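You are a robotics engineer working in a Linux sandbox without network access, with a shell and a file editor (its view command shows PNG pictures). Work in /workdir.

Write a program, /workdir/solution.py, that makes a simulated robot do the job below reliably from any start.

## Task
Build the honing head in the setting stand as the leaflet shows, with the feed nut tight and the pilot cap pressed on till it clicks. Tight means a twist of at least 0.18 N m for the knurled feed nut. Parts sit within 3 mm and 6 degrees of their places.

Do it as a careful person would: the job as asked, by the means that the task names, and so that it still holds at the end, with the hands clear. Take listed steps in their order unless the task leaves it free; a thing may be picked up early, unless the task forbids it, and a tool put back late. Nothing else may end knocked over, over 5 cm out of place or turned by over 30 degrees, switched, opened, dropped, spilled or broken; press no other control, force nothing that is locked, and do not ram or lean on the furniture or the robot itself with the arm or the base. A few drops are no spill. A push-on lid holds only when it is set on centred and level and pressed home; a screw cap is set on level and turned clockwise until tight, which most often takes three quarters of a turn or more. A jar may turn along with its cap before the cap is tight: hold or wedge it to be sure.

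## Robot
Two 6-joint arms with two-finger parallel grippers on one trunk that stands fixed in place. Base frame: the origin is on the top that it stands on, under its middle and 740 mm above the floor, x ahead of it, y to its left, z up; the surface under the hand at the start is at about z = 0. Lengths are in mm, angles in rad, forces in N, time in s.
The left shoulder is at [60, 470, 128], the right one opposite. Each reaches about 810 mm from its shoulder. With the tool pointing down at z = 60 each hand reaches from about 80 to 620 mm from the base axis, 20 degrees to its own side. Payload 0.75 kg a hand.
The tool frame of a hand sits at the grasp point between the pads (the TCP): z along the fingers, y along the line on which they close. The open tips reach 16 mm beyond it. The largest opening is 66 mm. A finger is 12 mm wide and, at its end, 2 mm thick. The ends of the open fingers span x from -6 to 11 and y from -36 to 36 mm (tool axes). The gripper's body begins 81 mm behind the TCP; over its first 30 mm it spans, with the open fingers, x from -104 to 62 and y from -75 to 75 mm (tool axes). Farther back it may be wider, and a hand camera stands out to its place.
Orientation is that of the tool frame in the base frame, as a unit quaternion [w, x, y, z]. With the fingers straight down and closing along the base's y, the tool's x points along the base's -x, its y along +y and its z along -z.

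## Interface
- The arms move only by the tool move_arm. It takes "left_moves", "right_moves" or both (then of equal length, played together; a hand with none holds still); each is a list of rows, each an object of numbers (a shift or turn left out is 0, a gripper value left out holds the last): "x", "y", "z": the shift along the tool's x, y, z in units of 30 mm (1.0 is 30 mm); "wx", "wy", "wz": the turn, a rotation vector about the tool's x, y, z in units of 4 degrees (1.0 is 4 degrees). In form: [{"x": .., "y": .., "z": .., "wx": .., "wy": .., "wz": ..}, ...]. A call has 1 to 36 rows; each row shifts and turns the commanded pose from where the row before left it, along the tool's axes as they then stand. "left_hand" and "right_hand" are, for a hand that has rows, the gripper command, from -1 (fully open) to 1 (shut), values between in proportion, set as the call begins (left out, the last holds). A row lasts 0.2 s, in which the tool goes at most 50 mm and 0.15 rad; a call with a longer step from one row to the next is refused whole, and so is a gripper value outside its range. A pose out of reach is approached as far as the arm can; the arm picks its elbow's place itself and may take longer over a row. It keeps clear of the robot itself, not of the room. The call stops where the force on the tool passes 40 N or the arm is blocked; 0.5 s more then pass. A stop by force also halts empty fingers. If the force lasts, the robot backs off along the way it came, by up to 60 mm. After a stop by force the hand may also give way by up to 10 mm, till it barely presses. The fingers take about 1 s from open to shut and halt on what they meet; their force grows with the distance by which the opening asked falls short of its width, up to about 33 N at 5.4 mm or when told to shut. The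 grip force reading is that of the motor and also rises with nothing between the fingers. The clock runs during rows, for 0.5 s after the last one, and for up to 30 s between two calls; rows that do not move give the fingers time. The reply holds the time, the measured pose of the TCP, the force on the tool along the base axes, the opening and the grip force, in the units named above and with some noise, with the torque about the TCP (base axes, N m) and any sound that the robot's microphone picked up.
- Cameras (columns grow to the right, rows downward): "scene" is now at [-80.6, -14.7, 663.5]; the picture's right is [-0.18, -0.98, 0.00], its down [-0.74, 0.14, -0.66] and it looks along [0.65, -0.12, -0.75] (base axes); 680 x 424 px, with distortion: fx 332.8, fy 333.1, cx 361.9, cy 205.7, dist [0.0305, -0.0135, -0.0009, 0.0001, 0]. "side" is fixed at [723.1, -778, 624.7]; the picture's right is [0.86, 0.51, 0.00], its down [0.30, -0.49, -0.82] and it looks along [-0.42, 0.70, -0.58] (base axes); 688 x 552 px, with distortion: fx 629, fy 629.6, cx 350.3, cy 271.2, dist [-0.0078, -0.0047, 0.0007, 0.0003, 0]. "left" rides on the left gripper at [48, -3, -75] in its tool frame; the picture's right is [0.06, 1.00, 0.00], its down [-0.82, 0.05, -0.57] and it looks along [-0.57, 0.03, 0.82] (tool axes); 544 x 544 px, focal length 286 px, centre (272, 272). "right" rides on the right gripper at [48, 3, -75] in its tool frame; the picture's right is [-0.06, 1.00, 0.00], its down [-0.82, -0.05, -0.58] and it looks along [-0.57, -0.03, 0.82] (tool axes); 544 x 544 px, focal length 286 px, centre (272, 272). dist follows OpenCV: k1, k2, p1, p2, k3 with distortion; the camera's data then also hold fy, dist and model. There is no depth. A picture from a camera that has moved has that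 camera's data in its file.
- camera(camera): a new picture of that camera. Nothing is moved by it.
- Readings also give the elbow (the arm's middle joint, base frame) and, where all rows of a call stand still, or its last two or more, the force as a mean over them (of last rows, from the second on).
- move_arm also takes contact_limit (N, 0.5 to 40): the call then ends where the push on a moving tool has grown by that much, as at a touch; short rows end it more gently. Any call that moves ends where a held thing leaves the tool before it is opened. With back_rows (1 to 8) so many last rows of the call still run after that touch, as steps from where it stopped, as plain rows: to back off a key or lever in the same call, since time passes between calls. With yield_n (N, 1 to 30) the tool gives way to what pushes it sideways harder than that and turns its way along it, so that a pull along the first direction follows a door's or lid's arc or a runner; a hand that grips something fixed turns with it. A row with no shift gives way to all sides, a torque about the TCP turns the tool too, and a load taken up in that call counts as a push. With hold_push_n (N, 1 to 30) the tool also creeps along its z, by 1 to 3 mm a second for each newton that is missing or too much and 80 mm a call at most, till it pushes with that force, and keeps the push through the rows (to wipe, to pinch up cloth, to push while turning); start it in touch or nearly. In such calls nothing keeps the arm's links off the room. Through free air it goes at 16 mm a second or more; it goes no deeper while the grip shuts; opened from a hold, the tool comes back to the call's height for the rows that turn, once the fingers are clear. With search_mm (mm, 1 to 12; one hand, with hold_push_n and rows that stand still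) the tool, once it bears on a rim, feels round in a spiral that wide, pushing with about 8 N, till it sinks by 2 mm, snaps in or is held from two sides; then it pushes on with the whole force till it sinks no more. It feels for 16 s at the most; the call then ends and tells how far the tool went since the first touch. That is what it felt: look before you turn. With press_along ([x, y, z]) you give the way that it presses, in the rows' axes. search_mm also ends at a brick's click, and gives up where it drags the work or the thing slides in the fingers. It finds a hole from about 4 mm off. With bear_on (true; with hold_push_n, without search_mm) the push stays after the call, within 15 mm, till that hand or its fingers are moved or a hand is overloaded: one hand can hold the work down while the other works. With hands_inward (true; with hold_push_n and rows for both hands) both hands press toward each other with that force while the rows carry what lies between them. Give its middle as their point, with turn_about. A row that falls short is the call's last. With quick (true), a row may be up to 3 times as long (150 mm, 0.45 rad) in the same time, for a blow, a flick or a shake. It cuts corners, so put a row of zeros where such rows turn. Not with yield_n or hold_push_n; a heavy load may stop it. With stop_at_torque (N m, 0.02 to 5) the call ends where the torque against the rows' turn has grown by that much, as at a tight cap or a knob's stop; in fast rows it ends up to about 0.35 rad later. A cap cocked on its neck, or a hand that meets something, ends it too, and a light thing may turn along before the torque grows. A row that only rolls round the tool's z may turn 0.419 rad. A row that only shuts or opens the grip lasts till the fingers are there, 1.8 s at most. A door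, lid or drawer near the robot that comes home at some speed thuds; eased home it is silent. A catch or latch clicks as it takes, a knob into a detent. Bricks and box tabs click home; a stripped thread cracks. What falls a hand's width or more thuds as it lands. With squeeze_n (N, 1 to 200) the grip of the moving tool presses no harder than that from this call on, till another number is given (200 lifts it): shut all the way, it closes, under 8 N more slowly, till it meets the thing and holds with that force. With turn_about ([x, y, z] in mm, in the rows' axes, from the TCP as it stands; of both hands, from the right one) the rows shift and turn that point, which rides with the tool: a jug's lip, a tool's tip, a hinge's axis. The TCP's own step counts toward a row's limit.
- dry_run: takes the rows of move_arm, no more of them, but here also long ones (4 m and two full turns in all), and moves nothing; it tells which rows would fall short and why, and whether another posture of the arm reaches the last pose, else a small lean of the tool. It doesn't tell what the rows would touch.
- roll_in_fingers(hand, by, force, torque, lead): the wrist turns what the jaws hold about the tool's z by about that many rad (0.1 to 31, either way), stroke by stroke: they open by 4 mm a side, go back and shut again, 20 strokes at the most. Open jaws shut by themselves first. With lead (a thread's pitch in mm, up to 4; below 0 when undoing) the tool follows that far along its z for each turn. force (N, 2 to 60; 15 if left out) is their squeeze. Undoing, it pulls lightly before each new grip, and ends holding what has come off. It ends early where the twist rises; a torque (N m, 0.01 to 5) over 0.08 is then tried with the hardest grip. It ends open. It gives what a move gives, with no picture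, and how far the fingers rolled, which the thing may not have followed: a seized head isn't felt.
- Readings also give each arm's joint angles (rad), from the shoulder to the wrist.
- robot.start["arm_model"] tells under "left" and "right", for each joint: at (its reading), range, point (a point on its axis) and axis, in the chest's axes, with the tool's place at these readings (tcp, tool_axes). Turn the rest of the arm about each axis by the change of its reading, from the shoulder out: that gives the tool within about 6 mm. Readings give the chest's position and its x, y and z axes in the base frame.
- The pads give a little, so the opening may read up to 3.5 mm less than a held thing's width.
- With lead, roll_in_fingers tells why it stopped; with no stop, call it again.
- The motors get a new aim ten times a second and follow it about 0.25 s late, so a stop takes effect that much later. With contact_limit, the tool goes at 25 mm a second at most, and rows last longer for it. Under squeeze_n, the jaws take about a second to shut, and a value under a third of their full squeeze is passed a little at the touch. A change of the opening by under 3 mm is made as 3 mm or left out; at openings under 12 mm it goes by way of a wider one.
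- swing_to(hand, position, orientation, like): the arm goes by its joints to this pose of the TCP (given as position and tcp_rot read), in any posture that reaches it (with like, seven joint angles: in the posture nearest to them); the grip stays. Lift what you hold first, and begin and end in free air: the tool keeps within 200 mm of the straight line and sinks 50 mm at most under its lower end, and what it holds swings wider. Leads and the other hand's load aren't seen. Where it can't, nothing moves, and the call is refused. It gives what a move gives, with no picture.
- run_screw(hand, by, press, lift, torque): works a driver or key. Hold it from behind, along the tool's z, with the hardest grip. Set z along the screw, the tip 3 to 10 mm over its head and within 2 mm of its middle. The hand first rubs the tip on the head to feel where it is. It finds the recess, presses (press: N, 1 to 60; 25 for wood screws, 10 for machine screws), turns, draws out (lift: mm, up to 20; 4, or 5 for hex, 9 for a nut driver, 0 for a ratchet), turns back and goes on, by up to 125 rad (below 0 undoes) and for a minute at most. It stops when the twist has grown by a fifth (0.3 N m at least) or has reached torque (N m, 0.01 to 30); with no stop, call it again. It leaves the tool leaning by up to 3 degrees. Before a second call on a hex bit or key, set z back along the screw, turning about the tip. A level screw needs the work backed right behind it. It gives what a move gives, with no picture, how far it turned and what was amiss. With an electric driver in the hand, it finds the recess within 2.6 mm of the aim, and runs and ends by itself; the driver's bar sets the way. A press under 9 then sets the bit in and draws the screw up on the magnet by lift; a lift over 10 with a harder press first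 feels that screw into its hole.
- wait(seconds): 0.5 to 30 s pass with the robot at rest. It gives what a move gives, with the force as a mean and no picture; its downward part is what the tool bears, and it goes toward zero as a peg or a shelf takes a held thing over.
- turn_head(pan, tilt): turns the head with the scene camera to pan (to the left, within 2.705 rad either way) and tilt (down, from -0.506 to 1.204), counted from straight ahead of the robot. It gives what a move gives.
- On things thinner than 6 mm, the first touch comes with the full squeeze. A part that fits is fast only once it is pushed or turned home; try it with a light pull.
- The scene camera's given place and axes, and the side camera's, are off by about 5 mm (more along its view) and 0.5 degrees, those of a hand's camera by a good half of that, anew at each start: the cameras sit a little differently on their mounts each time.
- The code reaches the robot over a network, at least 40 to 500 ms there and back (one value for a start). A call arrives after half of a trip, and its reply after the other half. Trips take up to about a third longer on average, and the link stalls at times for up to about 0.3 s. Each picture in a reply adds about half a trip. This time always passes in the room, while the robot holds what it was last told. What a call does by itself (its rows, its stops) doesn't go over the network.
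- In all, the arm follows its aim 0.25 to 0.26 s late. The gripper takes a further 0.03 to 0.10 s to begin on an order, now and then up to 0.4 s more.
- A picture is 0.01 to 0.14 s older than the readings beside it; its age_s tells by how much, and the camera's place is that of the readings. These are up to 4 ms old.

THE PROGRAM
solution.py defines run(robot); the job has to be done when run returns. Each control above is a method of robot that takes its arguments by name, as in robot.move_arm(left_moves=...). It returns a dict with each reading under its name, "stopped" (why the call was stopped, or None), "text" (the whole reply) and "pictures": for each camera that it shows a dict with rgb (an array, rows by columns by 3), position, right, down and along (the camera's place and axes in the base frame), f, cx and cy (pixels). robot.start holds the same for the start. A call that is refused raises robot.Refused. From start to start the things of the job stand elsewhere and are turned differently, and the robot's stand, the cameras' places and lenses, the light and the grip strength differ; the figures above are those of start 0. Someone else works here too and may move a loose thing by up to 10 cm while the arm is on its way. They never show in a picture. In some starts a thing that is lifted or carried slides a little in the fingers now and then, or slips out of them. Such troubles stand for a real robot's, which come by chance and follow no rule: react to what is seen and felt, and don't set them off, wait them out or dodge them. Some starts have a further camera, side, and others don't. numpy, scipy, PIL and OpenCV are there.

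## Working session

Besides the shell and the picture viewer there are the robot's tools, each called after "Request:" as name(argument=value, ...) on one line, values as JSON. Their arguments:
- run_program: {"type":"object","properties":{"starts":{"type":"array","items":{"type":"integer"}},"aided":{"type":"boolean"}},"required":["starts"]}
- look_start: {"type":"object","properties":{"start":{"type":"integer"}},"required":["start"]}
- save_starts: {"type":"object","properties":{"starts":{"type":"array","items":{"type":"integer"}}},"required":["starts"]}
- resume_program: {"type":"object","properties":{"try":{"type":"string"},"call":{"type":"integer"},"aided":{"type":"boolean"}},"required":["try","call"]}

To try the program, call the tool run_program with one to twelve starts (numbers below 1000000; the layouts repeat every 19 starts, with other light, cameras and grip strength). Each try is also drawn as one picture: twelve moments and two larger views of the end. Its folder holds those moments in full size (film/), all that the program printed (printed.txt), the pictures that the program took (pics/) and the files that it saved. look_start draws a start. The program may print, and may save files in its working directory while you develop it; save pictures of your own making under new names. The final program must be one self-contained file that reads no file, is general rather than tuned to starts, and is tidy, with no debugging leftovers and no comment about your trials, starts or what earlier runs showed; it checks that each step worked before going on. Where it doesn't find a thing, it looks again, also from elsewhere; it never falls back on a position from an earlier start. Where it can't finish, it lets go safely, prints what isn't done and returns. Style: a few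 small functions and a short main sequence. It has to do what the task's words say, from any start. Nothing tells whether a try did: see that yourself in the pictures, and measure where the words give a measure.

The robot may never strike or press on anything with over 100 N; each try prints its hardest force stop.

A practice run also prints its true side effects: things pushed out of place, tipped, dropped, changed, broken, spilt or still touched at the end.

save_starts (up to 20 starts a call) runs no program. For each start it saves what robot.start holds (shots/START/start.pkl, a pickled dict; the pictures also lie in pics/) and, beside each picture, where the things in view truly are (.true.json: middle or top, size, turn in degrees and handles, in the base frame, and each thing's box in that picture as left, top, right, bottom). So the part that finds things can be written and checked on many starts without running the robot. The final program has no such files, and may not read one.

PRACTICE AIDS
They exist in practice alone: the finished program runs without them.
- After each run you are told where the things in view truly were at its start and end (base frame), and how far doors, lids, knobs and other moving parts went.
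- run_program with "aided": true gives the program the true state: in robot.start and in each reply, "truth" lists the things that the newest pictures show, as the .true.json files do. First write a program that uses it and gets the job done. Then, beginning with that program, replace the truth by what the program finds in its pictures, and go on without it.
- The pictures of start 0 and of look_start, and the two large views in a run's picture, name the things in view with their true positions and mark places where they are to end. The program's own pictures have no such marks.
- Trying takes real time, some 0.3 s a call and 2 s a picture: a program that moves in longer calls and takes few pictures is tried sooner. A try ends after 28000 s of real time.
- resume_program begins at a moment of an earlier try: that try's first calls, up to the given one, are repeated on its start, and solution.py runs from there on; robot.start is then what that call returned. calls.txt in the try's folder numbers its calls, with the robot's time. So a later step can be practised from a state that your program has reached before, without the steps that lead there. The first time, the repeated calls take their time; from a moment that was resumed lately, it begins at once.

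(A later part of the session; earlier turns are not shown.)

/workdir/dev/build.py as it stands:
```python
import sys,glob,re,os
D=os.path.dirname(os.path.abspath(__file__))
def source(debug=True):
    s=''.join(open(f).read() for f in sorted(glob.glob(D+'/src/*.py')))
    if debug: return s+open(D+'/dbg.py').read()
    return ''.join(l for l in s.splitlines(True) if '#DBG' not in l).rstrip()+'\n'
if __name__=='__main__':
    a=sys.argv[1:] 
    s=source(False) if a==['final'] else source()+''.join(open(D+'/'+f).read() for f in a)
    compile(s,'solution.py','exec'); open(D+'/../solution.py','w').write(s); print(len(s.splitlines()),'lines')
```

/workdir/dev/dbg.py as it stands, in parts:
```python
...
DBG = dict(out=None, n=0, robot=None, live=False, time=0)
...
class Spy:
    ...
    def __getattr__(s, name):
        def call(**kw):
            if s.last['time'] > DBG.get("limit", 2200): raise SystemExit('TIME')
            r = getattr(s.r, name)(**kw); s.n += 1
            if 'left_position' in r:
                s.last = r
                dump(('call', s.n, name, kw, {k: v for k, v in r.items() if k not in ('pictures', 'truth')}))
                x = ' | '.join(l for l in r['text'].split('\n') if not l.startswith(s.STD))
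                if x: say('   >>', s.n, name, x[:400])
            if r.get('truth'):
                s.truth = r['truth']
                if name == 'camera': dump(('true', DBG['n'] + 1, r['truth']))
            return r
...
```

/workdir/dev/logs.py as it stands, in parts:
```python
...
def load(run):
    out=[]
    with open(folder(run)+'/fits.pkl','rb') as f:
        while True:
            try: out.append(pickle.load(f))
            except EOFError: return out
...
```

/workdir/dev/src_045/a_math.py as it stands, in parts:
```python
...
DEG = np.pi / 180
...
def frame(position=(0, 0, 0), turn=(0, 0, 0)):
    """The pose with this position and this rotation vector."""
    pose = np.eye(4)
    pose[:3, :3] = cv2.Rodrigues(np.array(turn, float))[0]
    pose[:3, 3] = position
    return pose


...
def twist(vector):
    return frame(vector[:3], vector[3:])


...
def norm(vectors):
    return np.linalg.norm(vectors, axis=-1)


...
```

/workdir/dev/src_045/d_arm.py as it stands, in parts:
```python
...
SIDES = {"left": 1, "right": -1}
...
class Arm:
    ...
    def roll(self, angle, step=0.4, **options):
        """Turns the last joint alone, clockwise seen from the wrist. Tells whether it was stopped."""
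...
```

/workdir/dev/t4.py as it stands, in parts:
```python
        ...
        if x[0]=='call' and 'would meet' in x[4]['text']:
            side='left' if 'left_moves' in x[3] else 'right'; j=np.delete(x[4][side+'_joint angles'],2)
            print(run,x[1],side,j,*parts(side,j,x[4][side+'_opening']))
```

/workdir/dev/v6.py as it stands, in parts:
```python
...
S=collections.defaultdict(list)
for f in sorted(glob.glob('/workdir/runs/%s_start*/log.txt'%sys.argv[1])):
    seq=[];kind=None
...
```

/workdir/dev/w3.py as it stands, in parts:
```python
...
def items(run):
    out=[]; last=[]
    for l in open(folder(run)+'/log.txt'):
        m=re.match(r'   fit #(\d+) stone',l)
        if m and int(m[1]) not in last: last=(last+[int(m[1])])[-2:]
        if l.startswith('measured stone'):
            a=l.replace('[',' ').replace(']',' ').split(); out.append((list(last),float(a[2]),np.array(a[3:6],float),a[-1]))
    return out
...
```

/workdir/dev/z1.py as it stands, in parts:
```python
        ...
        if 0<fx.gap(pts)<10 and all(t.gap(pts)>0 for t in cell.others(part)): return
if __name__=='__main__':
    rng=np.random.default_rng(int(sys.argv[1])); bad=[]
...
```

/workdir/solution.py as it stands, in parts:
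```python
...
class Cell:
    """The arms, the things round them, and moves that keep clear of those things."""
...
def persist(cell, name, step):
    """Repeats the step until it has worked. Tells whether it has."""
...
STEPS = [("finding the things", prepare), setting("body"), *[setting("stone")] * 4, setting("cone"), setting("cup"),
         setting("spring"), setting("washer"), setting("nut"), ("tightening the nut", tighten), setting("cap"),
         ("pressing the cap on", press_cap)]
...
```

```bash
cd /workdir/runs; grep -h "left the tool" 0[2-4]*_start*/log.txt | cut -c1-110 | sed 's/; the comm.*//' | head -0; for f in 0[2-4]*_start*/log.txt; do grep -B400 "left the tool" $f | grep "picked\|^grasp\|left the tool" | grep -B2 "left the tool" | grep -v "^--" | sed 's/; the comm.*| / /; s/ cpu.*//' | cut -c1-100 | tr '\n' '|' | sed "s|^|${f%/log.txt} |" | cut -c1-330 | grep . ; done | tail -40
```

```text
022_start17 == stone picked | call 201 t 254.90|grasp cone right 2.74 [-0.22 -0.13 -0.97] 16.80|   >> 237 move_arm stopped in row 3 (right hand): the held thing left the tool; the commanded pose i|== TROUBLE stopped in row 3 (right hand): the held thing left the tool call 237 t 323.20|
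025_start129 grasp nut right 2.16 [-0. -0. -1.] 32 to body|== nut picked | call 372 t 587.70|   >> 477 move_arm stopped in row 6 (right hand): the held thing left the tool; the commanded pose i|
027_start115 grasp washer right 0.69 [ 0. -0. -1.] 26 to body|== washer picked | call 326 t 501.70|   >> 327 move_arm heard: thud, thud | stopped in row 13 (right hand): the held thing left the tool;|== TROUBLE stopped in row 13 (right hand): the held thing left the tool call 327 t 506.00|grasp washer right 2.97 [ 0. -0. -1.] 26
027_start118 grasp stone left 2.06 [-0.61  0.01 -0.79] 11.80 to body|== stone picked | call 104 t 201.40|   >> 105 move_arm heard: thud | stopped in row 5 (left hand): the held thing left the tool; the com|== TROUBLE stopped in row 5 (left hand): the held thing left the tool call 105 t 205.00|
031_start117 == stone picked | call 109 t 195.00|grasp stone right 2.62 [ 0.72  0.   -0.69] 11.80 to body|   >> 177 move_arm stopped in row 3 (right hand): the held thing left the tool; the commanded pose i|== TROUBLE stopped in row 3 (right hand): the held thing left the tool call 177 t 285.60|grasp cup right 1.59 [ 0. -0. -1.]
031_start149 == stone picked | call 77 t 127.60|grasp stone left 1.99 [-0.7  -0.01 -0.72] 11.80 to body|   >> 108 move_arm stopped in row 3 (left hand): the held thing left the tool; the commanded pose is|== TROUBLE stopped in row 3 (left hand): the held thing left the tool call 108 t 179.70|== cone picked | call 276 t 452.10|gr
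034_start158 grasp nut right 1.33 [-0. -0. -1.] 32 to body|== nut picked | call 379 t 581.20|   >> 464 move_arm stopped in row 10 (right hand): the held thing left the tool; the commanded pose |
035_start178 == cone picked | call 255 t 423.00|grasp cup right 1.50 [ 0.  0. -1.] 45 to body|   >> 300 move_arm stopped in row 3 (right hand): the held thing left the tool; the commanded pose i|== TROUBLE stopped in row 3 (right hand): the held thing left the tool call 300 t 482.10|== washer picked | call 409 t 648.90|grasp nut
036_start181 grasp stone right 3.73 [ 0.5  -0.01 -0.87] 11.80 to body|== stone picked | call 146 t 248.00|   >> 148 move_arm heard: thud | stopped in row 10 (right hand): the held thing left the tool; the c|== TROUBLE stopped in row 10 (right hand): the held thing left the tool call 148 t 260.60|
038_start140 grasp cone right 1.82 [ 0. -0. -1.] 16.80 to body|== cone picked | call 253 t 533.10|   >> 254 move_arm stopped in row 5 (right hand): the held thing left the tool; the commanded pose i|== TROUBLE stopped in row 5 (right hand): the held thing left the tool call 254 t 537.20|
038_start184 grasp washer right 2.98 [-0.07  0.56 -0.83] 26 to body|== washer picked | call 350 t 702.50|   >> 351 move_arm heard: thud | stopped in row 14 (right hand): the held thing left the tool; the c|== TROUBLE stopped in row 14 (right hand): the held thing left the tool call 351 t 707.80|
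040_start187 grasp cone right 11.26 [ 0.    0.26 -0.97] 50 to robot|== cone picked | call 301 t 556.00|   >> 302 move_arm stopped in row 7 (right hand): the held thing left the tool; the commanded pose i|== TROUBLE stopped in row 7 (right hand): the held thing left the tool call 302 t 559.80|
042_start105 == stone picked | call 197 t 394.40|grasp cone right 1.81 [-0.  0. -1.] 16.80 to body|   >> 231 move_arm stopped in row 1 (right hand): the held thing left the tool; the commanded pose i|== TROUBLE stopped in row 1 (right hand): the held thing left the tool call 231 t 459.10|
042_start106 grasp body right 0.15 [-0.  0. -1.] 42 to stand|   >> 41 move_arm stopped in row 3 (right hand): the held thing left the tool; the commanded pose is|== TROUBLE stopped in row 3 (right hand): the held thing left the tool call 41 t 76.30|
042_start109 == stone picked | call 210 t 376.70|grasp cone right 1.86 [-0. -0. -1.] 16.80 to body|   >> 248 move_arm stopped in row 3 (right hand): the held thing left the tool; the commanded pose i|== TROUBLE stopped in row 3 (right hand): the held thing left the tool call 248 t 440.10|grasp nut right 1.32 [-0. -0. -1.] 32 to 
```

```bash
cd /workdir/dev; cp ../solution.py ../final_045.py
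cat > x11.py <<'E'

def run(robot):
    robot = Spy(robot); cell = Cell(robot); DBG['limit'] = 330
    for name, step in STEPS[:2]:
        if not persist(cell, name, step): break
E
python3 build.py x11.py
```

```text
2079 lines
```

Request:
run_program(starts=[318], aided=true)

```text
start 318: the program ran to its end; ended at 179 s after 110 calls; force stops 0; side effects: none; picture: runs/047_start318/film.png
truly, at the start (base frame, mm): head body middle [463.0, 124.0, 21.0], turned -93.0 degrees; honing stone middle [190.0, 265.0, 37.0], turned 180.0 degrees; honing stone middle [190.0, 215.0, 37.0], turned 180.0 degrees; honing stone middle [190.0, 165.0, 37.0], turned 180.0 degrees; honing stone middle [190.0, 115.0, 37.0], turned 180.0 degrees; expander cone middle [232.0, -229.0, 25.0], turned -3.0 degrees; retaining cup middle [300.0, -61.0, 8.0], turned -128.0 degrees; feed spring middle [209.0, -306.0, 9.0], turned -88.0 degrees; thrust washer middle [304.0, -255.0, 9.0], turned -85.0 degrees; knurled feed nut middle [368.0, -159.0, 7.0], turned -86.0 degrees; pilot cap middle [103.0, -309.0, 9.0], turned -147.0 degrees; leaflet middle [547.0, -130.0, 133.0], turned -88.0 degrees
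truly, at the end (base frame, mm): head body middle [220.0, -50.0, 94.0], turned 91.0 degrees; honing stone middle [190.0, 265.0, 37.0], turned 180.0 degrees; honing stone middle [190.0, 215.0, 37.0], turned 180.0 degrees; honing stone middle [190.0, 165.0, 37.0], turned 180.0 degrees; honing stone middle [190.0, 115.0, 37.0], turned 180.0 degrees; expander cone middle [232.0, -229.0, 25.0], turned -3.0 degrees; retaining cup middle [300.0, -61.0, 8.0], turned -128.0 degrees; feed spring middle [209.0, -306.0, 9.0], turned -88.0 degrees; thrust washer middle [304.0, -255.0, 9.0], turned -85.0 degrees; knurled feed nut middle [368.0, -159.0, 7.0], turned -86.0 degrees; pilot cap middle [103.0, -309.0, 9.0], turned -147.0 degrees; leaflet middle [552.0, -132.0, 133.0], turned -89.0 degrees
```

```bash
cd /workdir/dev; W=170 ./lg.sh 47 318 | grep -v hindrance | tail -32; grep -n "travel\|route\|TRUTH" ../runs/047_start318/log.txt | cut -c1-170 | tail -24; grep -n "#DBG" src/f_cell.py src/i_steps.py src/d_arm.py | cut -c1-200
```

```text
== finding the things | call 25 t 42.30
measured body 0.74 [466.7  127.53  21.11] [ 1.   -0.03  0.  ] None
grasp body left 6.39 [-0.28 -0.1  -0.96] 42 to robot
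   confirm 0.63 0.42
== body picked | call 48 t 79.90
== again | call 63 t 107.40
measured body 0.86 [449.88 200.26  77.95] [-0.  0.  1.] None
grasp body left 0.69 [ 0.21  0.   -0.98] 42 to stand
   confirm 0.55 0.61
== body picked | call 80 t 141.20
== BLOCKED | call 94 t 161.20
measured body 0.95 [226.72 -50.09  93.96] [0. 0. 1.] stand
== setting in the body | call 110 t 179.20
57:   TRUTH cap [([103.0, -309.0, 9.0], -147.0, 0)]
59:   TRUTH spring [([209.0, -306.0, 9.0], -88.0, 0)]
61:   TRUTH cone [([232.0, -229.0, 25.0], -3.0, 0)]
63:   TRUTH nut [([368.0, -159.0, 7.0], -86.0, 0)]
64:   travel left 10 [ 0.86 -0.08  1.69 -0.19  1.12  0.33]
65:   travel left 17 [0.51 0.62 0.77 0.31 1.76 1.58]
91:   TRUTH body [([463.0, 124.0, 21.0], -93.0, 90)]
94:   travel left 14 [0.63 0.85 0.78 0.19 1.68 0.54]
97:   TRUTH body [([463.0, 124.0, 21.0], -93.0, 90)]
116:   TRUTH body [([464.0, 128.0, 57.0], -92.0, 90)]
117:   travel left 41 [ 0.24  0.7   1.42  1.13  1.67 -2.2 ]
139:   TRUTH body [([448.0, 196.0, 93.0], 179.0, 0)]
150:   travel left 24 [ 0.15 -0.45  1.7   0.    1.75  0.15]
153:   travel left 9 [ 0.68 -0.12  1.83 -0.11  1.    0.12]
154:   travel left 11 [ 0.62  0.41  0.99 -0.05  1.74 -1.  ]
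169:   TRUTH body [([448.0, 197.0, 78.0], 180.0, 0)]
172:   travel left 36 [ 0.7   0.3   1.52 -0.19  1.16  0.71]
175:   TRUTH body [([448.0, 197.0, 78.0], 180.0, 0)]
188:   TRUTH body [([447.0, 197.0, 121.0], 180.0, 1)]
189:   travel left 14 [ 1.27  0.56  1.02  0.01  1.37 -0.34]
214:   TRUTH body [([220.0, -51.0, 117.0], 90.0, 1)]
221:   TRUTH body [([219.0, -53.0, 98.0], 90.0, 3)]
242:   TRUTH body [([220.0, -50.0, 127.0], 90.0, 0)]
262:   TRUTH body [([220.0, -50.0, 94.0], 91.0, 0)]
src/f_cell.py:80:        say("   travel", arm.side, len(waypoints), goal)  #DBG
src/i_steps.py:40:            say("   SLIPPED", untwist(inv(start) @ best.pose) / (1, 1, 1, DEG, DEG, DEG), float(fits[0].score), float(best.score))  #DBG
src/i_steps.py:50:    say("   confirm", float(fit.score), float(colour)); truth(part.kind)  #DBG
src/i_steps.py:84:    stamp(part.kind, "picked"); truth(part.kind)  #DBG
src/i_steps.py:117:        say("   lower", float(goal), float(height()), (arm.pose @ arm.hold.pose - seat)[:2, 3], arm.reply[arm.side + "_ft_force"])  #DBG
src/i_steps.py:132:        truth(hold.part.kind)  #DBG
src/i_steps.py:135:        stamp("BLOCKED"); cell.look(arm, ()); truth(hold.part.kind)  #DBG
src/i_steps.py:199:        say("grasp", part.kind, arm.side, float(cost), (part.pose @ grasp.tool)[:3, 2], grasp.width, "to", job.anchor.kind)  #DBG
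src/i_steps.py:275:            say("tight", twists[-1], float((inv(body.pose) @ nut.pose)[2, 3]))  #DBG
src/i_steps.py:279:                cell.look(arm, ()); truth("nut")  #DBG
src/i_steps.py:295:            say("   press", float(start[2, 3] - arm.pose[2, 3]), arm.reply[arm.side + "_ft_force"], (arm.pose - start)[:2, 3])  #DBG
src/i_steps.py:297:        cell.look(arm, ()); truth("cap")  #DBG
src/d_arm.py:139:        say("   hindrance", pose[:3, 2], pose[:3, 3], self.joints_for(pose, -1), *[row for row in short if row.isdigit()])  #DBG
src/d_arm.py:206:            say("   glide", self.miss(point), self.reply[self.side + "_ft_force"])  #DBG
src/d_arm.py:226:        say("   roll", float(angle), float(self.joints[5]), self.reply[self.side + "_torque"], self.opening, bool(self.reply["stopped"]))  #DBG
src/d_arm.py:234:        say("   grip", opening, self.opening, self.reply[self.side + "_grasp_force"])  #DBG
src/d_arm.py:245:        keep_picture(view, picture, self.side)  #DBG
src/d_arm.py:257:        say("mount", self.side, fit.score, self.mount[:3, 3])  #DBG
```

View /workdir/runs/047_start318/film.png

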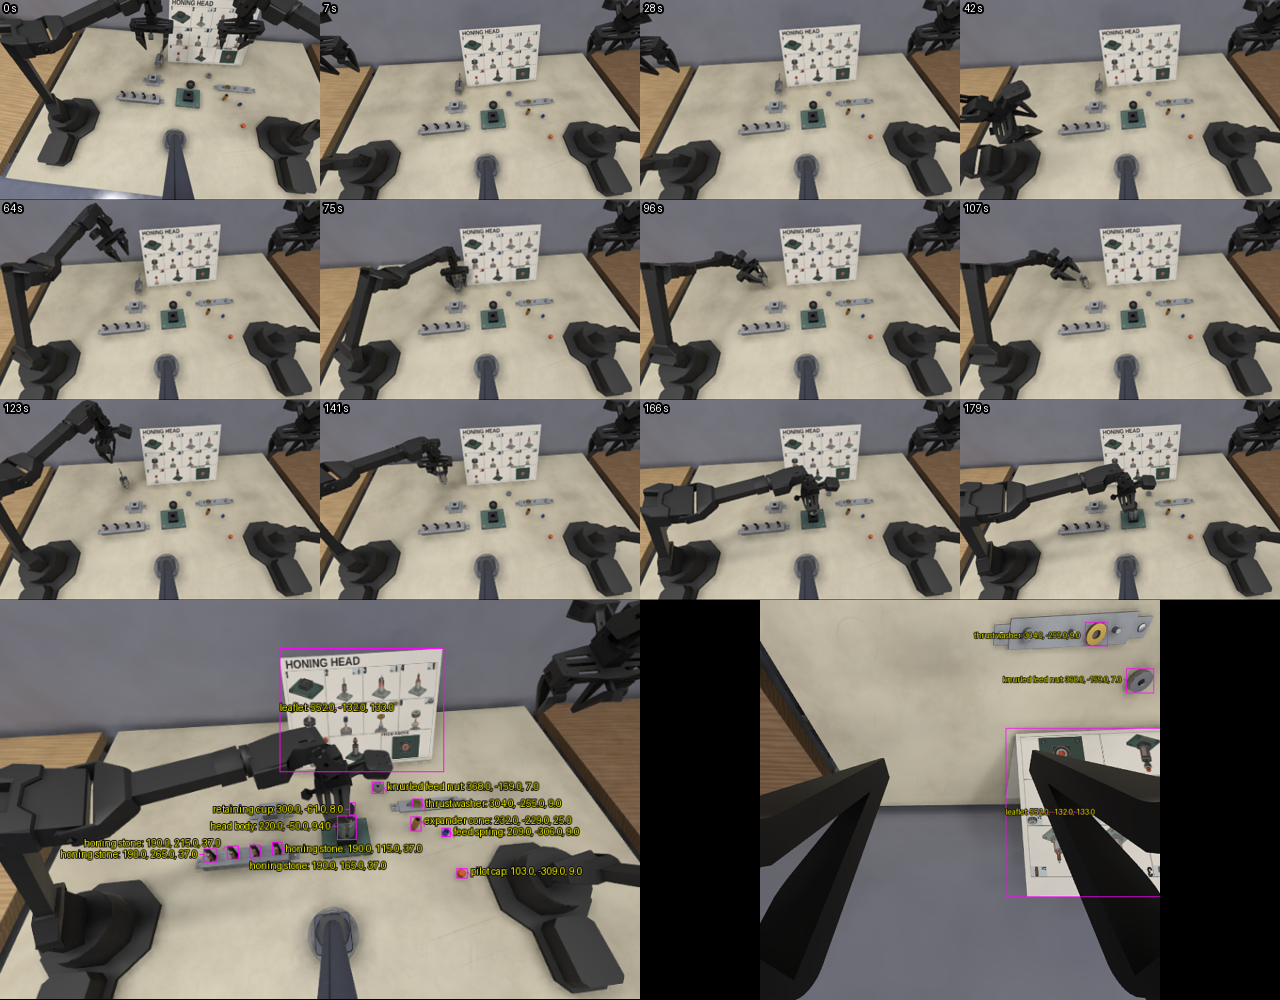

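```bash
cd /workdir/dev; cat env.py; cat > m2.py <<'E'
import sys,pickle,numpy as np
from env import *
def events(run):
    f=open('/workdir/runs/%s/fits.pkl'%run,'rb')
    while True:
        try: yield pickle.load(f)
        except EOFError: return
if __name__=='__main__':
    run=sys.argv[1]; last=None
    for e in events(run):
        if e[0]=='true':
            for t in e[2]:
                if 'leaflet' in t['name']: print('pic',e[1],'leaflet',t['centre'],t['yaw'])
        if e[0]=='call':
            n,name,kw,r=e[1:]
            if name=='move_arm' and 34<=n<=50:
                rows=kw.get('left_moves')
                print(n,r['time'],len(rows),np.round(r['left_position']),r['left_ft_force'],r['left_opening'])
                if len(rows)>12:
                    P=frame(last['left_position']); P[:3,:3]=Rotation.from_quat(np.roll(last['left_tcp_rot'],-1)).as_matrix()
                    for i,row in enumerate(rows):
                        v=np.array([row[k] for k in ('x','y','z','wx','wy','wz')])*np.repeat([30,4*DEG],3)
                        P=P@twist(v)
                        if i%3==0: print('     row',i+1,P[:3,3].round(),P[:3,2].round(2),P[:3,1].round(2),round(norm(v[:3])))
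            last=r
E
python3 m2.py 047_start318
```

```text
import build
exec(compile(build.source(),'sol','exec'))
pic 1 leaflet [547.0, -130.0, 133.0] -88.0
pic 4 leaflet [547.0, -130.0, 133.0] -88.0
pic 5 leaflet [547.0, -130.0, 133.0] -88.0
pic 6 leaflet [547.0, -130.0, 133.0] -88.0
pic 7 leaflet [547.0, -130.0, 133.0] -88.0
pic 8 leaflet [547.0, -130.0, 133.0] -88.0
pic 10 leaflet [547.0, -130.0, 133.0] -88.0
pic 13 leaflet [547.0, -130.0, 133.0] -88.0
pic 14 leaflet [547.0, -130.0, 133.0] -88.0
34 67.3 14 [466. 128.  63.] [-3.2, 3.7, 0.5] 56.0
     row 1 [474. 161. 193.] [-0.18 -0.22 -0.96] [-0.77  0.64 -0.  ] 12
     row 4 [463. 155. 176.] [-0.22 -0.16 -0.96] [-0.52  0.85 -0.02] 7
     row 7 [452. 148. 160.] [-0.24 -0.09 -0.97] [-0.21  0.98 -0.04] 7
     row 10 [441. 143. 145.] [-0.27 -0.03 -0.96] [ 0.13  0.99 -0.06] 6
     row 13 [461. 126.  62.] [-0.26 -0.04 -0.96] [ 0.1   0.99 -0.06] 29
pic 15 leaflet [547.0, -130.0, 133.0] -88.0
36 68.7 2 [459. 126.  50.] [10.1, -8.1, -0.5] 56.0
37 69.7 2 [455. 123.  41.] [8.3, -5.8, -0.5] 56.0
38 70.6 1 [454. 123.  40.] [8.0, -6.0, 1.2] 56.0
39 71.4 1 [452. 125.  39.] [-3.8, 3.7, -1.4] 56.0
40 72.2 1 [454. 124.  39.] [-1.5, 2.0, -0.9] 56.0
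41 73.3 2 [450. 122.  22.] [-7.1, 5.8, 5.8] 56.0
42 74.1 1 [448. 123.  20.] [-8.8, 7.5, 1.3] 56.0
43 74.9 1 [450. 122.  19.] [-0.8, 1.5, 2.3] 55.9
44 75.8 1 [450. 123.  19.] [-1.7, 0.7, 2.9] 56.0
45 77.5 2 [450. 123.  19.] [-2.2, 1.8, 2.5] 40.7
46 78.7 3 [454. 125.  23.] [-3.8, 3.1, -6.7] 40.7
47 79.9 3 [453. 126.  55.] [1.9, -0.7, -9.2] 40.7
pic 16 leaflet [552.0, -132.0, 133.0] -89.0
49 89.9 36 [425. 249. 387.] [9.1, -1.4, -2.3] 40.7
     row 1 [464. 132.  70.] [-0.22 -0.04 -0.97] [ 0.03  1.   -0.05] 19
     row 4 [493. 149. 113.] [-0.15 -0.13 -0.98] [-0.09  0.99 -0.12] 18
     row 7 [515. 168. 159.] [-0.06 -0.21 -0.98] [-0.19  0.96 -0.19] 18
     row 10 [534. 190. 205.] [ 0.03 -0.27 -0.96] [-0.29  0.92 -0.27] 18
     row 13 [547. 215. 252.] [ 0.13 -0.33 -0.94] [-0.37  0.86 -0.35] 18
     row 16 [536. 224. 270.] [ 0.1  -0.4  -0.91] [-0.17  0.89 -0.42] 7
     row 19 [518. 225. 282.] [ 0.03 -0.5  -0.87] [ 0.16  0.86 -0.49] 7
     row 22 [501. 226. 295.] [-0.02 -0.59 -0.8 ] [ 0.48  0.7  -0.53] 8
     row 25 [484. 228. 311.] [-0.07 -0.68 -0.73] [ 0.73  0.46 -0.5 ] 8
     row 28 [468. 230. 329.] [-0.1  -0.76 -0.64] [ 0.9   0.2  -0.38] 8
     row 31 [453. 233. 348.] [-0.12 -0.84 -0.54] [ 0.99 -0.04 -0.16] 8
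     row 34 [439. 238. 368.] [-0.13 -0.9  -0.42] [ 0.97 -0.2   0.13] 8
50 92.9 12 [437. 195.  93.] [0.8, 0.7, -1.6] 40.7
pic 17 leaflet [552.0, -132.0, 133.0] -89.0
pic 18 leaflet [552.0, -132.0, 133.0] -89.0
pic 20 leaflet [552.0, -132.0, 133.0] -89.0
pic 21 leaflet [552.0, -132.0, 133.0] -89.0
pic 22 leaflet [552.0, -132.0, 133.0] -89.0
pic 23 leaflet [552.0, -132.0, 133.0] -89.0
pic 24 leaflet [552.0, -132.0, 133.0] -89.0
pic 25 leaflet [552.0, -132.0, 133.0] -89.0
pic 26 leaflet [552.0, -132.0, 133.0] -89.0
pic 27 leaflet [552.0, -132.0, 133.0] -89.0
pic 28 leaflet [552.0, -132.0, 133.0] -89.0
pic 29 leaflet [552.0, -132.0, 133.0] -89.0
```

```bash
cd /workdir/dev; cat > m3.py <<'E'
import sys,glob,pickle,numpy as np,collections
from m2 import *
def kind(w):
    return min((('body',40.7),('stone',10.5),('stone',5),('cone/spring/cap',16),('cup',44),('washer',25),('nut',31)),key=lambda k:abs(k[1]-w))[0]
out=collections.defaultdict(list)
for d in sorted(sum((glob.glob('/workdir/runs/%s_start*'%r) for r in sys.argv[1:]),[])):
    run=d.split('/')[-1]; last=None; cur=None
    for e in events(run):
        if e[0]!='call': continue
        n,name,kw,r=e[1:]
        moved=False
        if name=='move_arm' and last:
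            for s in SIDES:
                rows=kw.get(s+'_moves')
                if rows and last[s+'_grasp_force']>12 and (len(rows)>6 or cur) and s+'_hand' not in kw and any(abs(x['x'])+abs(x['y'])>0.05 for x in rows):
                    P=frame(last[s+'_position']); P[:3,:3]=Rotation.from_quat(np.roll(last[s+'_tcp_rot'],-1)).as_matrix(); pts=[P[:3,3]]
                    for row in rows:
                        P=P@twist(np.array([row[k] for k in ('x','y','z','wx','wy','wz')])*np.repeat([30,4*DEG],3)); pts.append(P[:3,3])
                    cur=(cur or [])+pts; k=kind(last[s+'_opening']); moved=len(rows)==36
        if cur and not moved:
            p=np.array(cur); cur=None
            if norm(p[-1]-p[0])>60: out[k].append((run,n,len(p),p[0,2],p[-1,2],p[:,2].max(),p[:,2].mean(),p[:,0].min(),p[:,0].max(),np.abs(p[:,1]).max(),norm(np.diff(p,axis=0)).max()))
        last=r
for k,v in out.items():
    a=np.array([x[2:] for x in v]); print(k,len(v))
    for q in (50,90,100): print('   q%d rows,z0,z1,zmax,zmean,xmin,xmax,|y|,step'%q,np.percentile(a,q,axis=0).round())
    print('   xmin low',np.sort(a[:,5])[:5].round(),' over end by >60:',int((a[:,3]>np.maximum(a[:,1],a[:,2])+60).sum()))
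E
OMP_NUM_THREADS=1 python3 m3.py 035 036 038 042
```

```text
body 51
   q50 rows,z0,z1,zmax,zmean,xmin,xmax,|y|,step [ 13. 126. 134. 159. 146. 204. 308. 138.  35.]
   q90 rows,z0,z1,zmax,zmean,xmin,xmax,|y|,step [ 26. 131. 146. 217. 166. 317. 436. 300.  40.]
   q100 rows,z0,z1,zmax,zmean,xmin,xmax,|y|,step [ 30. 134. 175. 257. 179. 438. 501. 360.  48.]
   xmin low [54. 56. 56. 57. 72.]  over end by >60: 20
stone 195
   q50 rows,z0,z1,zmax,zmean,xmin,xmax,|y|,step [ 26. 121. 196. 206. 174. 192. 275. 211.  36.]
   q90 rows,z0,z1,zmax,zmean,xmin,xmax,|y|,step [ 47. 129. 206. 487. 313. 291. 406. 295.  43.]
   q100 rows,z0,z1,zmax,zmean,xmin,xmax,|y|,step [ 64. 134. 228. 723. 424. 347. 633. 392.  47.]
   xmin low [-19.  -8.  -7.   9.  16.]  over end by >60: 83
cone/spring/cap 144
   q50 rows,z0,z1,zmax,zmean,xmin,xmax,|y|,step [ 14.  72. 209. 280. 192. 207. 309. 209.  37.]
   q90 rows,z0,z1,zmax,zmean,xmin,xmax,|y|,step [ 21. 108. 242. 330. 226. 301. 423. 362.  42.]
   q100 rows,z0,z1,zmax,zmean,xmin,xmax,|y|,step [ 36. 155. 256. 458. 313. 345. 534. 490.  47.]
   xmin low [ 6. 43. 44. 56. 72.]  over end by >60: 125
cup 89
   q50 rows,z0,z1,zmax,zmean,xmin,xmax,|y|,step [ 10.  73. 197. 220. 183. 223. 289. 107.  31.]
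   q90 rows,z0,z1,zmax,zmean,xmin,xmax,|y|,step [ 17. 215. 207. 317. 214. 326. 382. 260.  43.]
   q100 rows,z0,z1,zmax,zmean,xmin,xmax,|y|,step [ 36. 218. 214. 456. 337. 373. 550. 528.  46.]
   xmin low [ 5. 63. 65. 65. 75.]  over end by >60: 38
washer 49
   q50 rows,z0,z1,zmax,zmean,xmin,xmax,|y|,step [ 15.  77. 204. 268. 180. 242. 351. 356.  36.]
   q90 rows,z0,z1,zmax,zmean,xmin,xmax,|y|,step [ 28.  80. 212. 276. 185. 338. 454. 402.  38.]
   q100 rows,z0,z1,zmax,zmean,xmin,xmax,|y|,step [ 32.  82. 216. 281. 186. 345. 457. 447.  47.]
   xmin low [162. 197. 198. 198. 198.]  over end by >60: 40
nut 53
   q50 rows,z0,z1,zmax,zmean,xmin,xmax,|y|,step [ 14.  69. 206. 276. 187. 206. 358. 246.  36.]
   q90 rows,z0,z1,zmax,zmean,xmin,xmax,|y|,step [ 22.  92. 209. 294. 216. 287. 493. 371.  40.]
   q100 rows,z0,z1,zmax,zmean,xmin,xmax,|y|,step [ 40. 201. 213. 331. 273. 342. 512. 503.  47.]
   xmin low [-30. -29. -29. -27. -26.]  over end by >60: 45
```

```bash
cd /workdir/dev; ls ../runs/047_start318/*.pkl; cat rp.py; cat > m4.py <<'E'
import sys,glob,pickle,numpy as np
from m2 import *
# leaflet estimate against truth, in the frame of the estimated stand
rows=[]
for d in sorted(sum((glob.glob('/workdir/runs/%s_start*'%r) for r in sys.argv[1:]),[])):
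    run=d.split('/')[-1]
    cps=sorted(glob.glob(d+'/cp_*picked.pkl'))
    if not cps: continue
    s=pickle.load(open(cps[0],'rb')); T=s['things']
    true={}; ends={}
    for e in events(run):
        if e[0]=='true':
            for t in e[2]:
                if 'leaflet' in t['name']: true.setdefault('l',t); ends['l']=t
                if 'body' in t['name'] and t['centre'][2]==94: true['b']=t
    if len(true)<2: continue
    st=T['stand'][1]; L=T['leaflet'][1]
    rel=L[:2,3]-st[:2,3]; trel=np.array(true['l']['centre'][:2])-true['b']['centre'][:2]
    yaw=np.arctan2(L[1,0],L[0,0])/DEG
    rows.append([*(rel-trel),yaw-true['l']['yaw']-90,norm(np.array(ends['l']['centre'])-true['l']['centre'])])
    if rows[-1][3]>0 or '047' in run: print(run,np.round(rows[-1],1))
a=np.array(rows); print(len(a),a.mean(0),a.std(0),a.min(0),a.max(0))
E
OMP_NUM_THREADS=1 python3 m4.py 035 036 038 042 047
```

```text
../runs/047_start318/cp_025_things.pkl
../runs/047_start318/cp_063_again.pkl
../runs/047_start318/cp_110_body.pkl
../runs/047_start318/fits.pkl
from logs import *
import env,os,re
from q10 import offline_cell
def cell_at(run,pat,idx=0):
    f=sorted(glob.glob(folder(run)+'/cp_*%s.pkl'%pat))
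    if len(f)<=idx or not f: return None
    class R: pass
    cell=restore(R(),f[idx]); cell.call=int(re.search(r'cp_(\d+)',f[idx])[1])
    for t in cell.things.values():
        if t.pose[2,3]==5000: t.pose=NOWHERE
    return cell
def pics_by_call(L):
    n=0; out=[]
    for x in L:
        if x[0]=='call': n=x[1]
        if x[0]=='pic': out.append((n,x[1],x[2]))
    return out
def hand_view(L,i,cell):
    v=view_of(L,i); F=[x for x in L if x[0]=='fit' and x[1]==i]
    if F: v.pose=F[-1][10]
    v.doubt=spread(.7,.7,.7,.2,.2,.2); v.blockers=[Thing('fingers',v.tool,fingers_shape(round(v.opening,1)))] if v.tool is not None else []
    v.balance(cell.table,cell.others()); return v/workdir/dev/m4.py:22: RuntimeWarning: Mean of empty slice.
  a=np.array(rows); print(len(a),a.mean(0),a.std(0),a.min(0),a.max(0))
numpy/_core/_methods.py:144: RuntimeWarning: invalid value encountered in scalar divide
  ret = ret.dtype.type(ret / rcount)
numpy/_core/_methods.py:222: RuntimeWarning: Degrees of freedom <= 0 for slice
  ret = _var(a, axis=axis, dtype=dtype, out=out, ddof=ddof,
numpy/_core/_methods.py:180: RuntimeWarning: invalid value encountered in divide
  arrmean = um.true_divide(arrmean, div, out=arrmean,
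numpy/_core/_methods.py:214: RuntimeWarning: invalid value encountered in scalar divide
  ret = ret.dtype.type(ret / rcount)
Traceback (most recent call last):
  File "/workdir/dev/m4.py", line 22, in <module>
    a=np.array(rows); print(len(a),a.mean(0),a.std(0),a.min(0),a.max(0))
                                                      ~~~~~^^^
ValueError: zero-size array to reduction operation minimum which has no identity
```

```bash
cd /workdir/dev; sed -i 's/cp_\*picked.pkl/cp_*body.pkl/' m4.py; OMP_NUM_THREADS=1 python3 m4.py 035 036 038 042 047
```

```text
036_start185 [10.6  0.4 -0.9  4.1]
047_start318 [10.   0.9 -1.3  5.4]
49 [ 4.04 -0.3  -0.25  0.19] [2.29 1.6  0.43 0.95] [-0.94 -4.89 -1.27  0.  ] [10.56  2.69  0.6   5.39]
```

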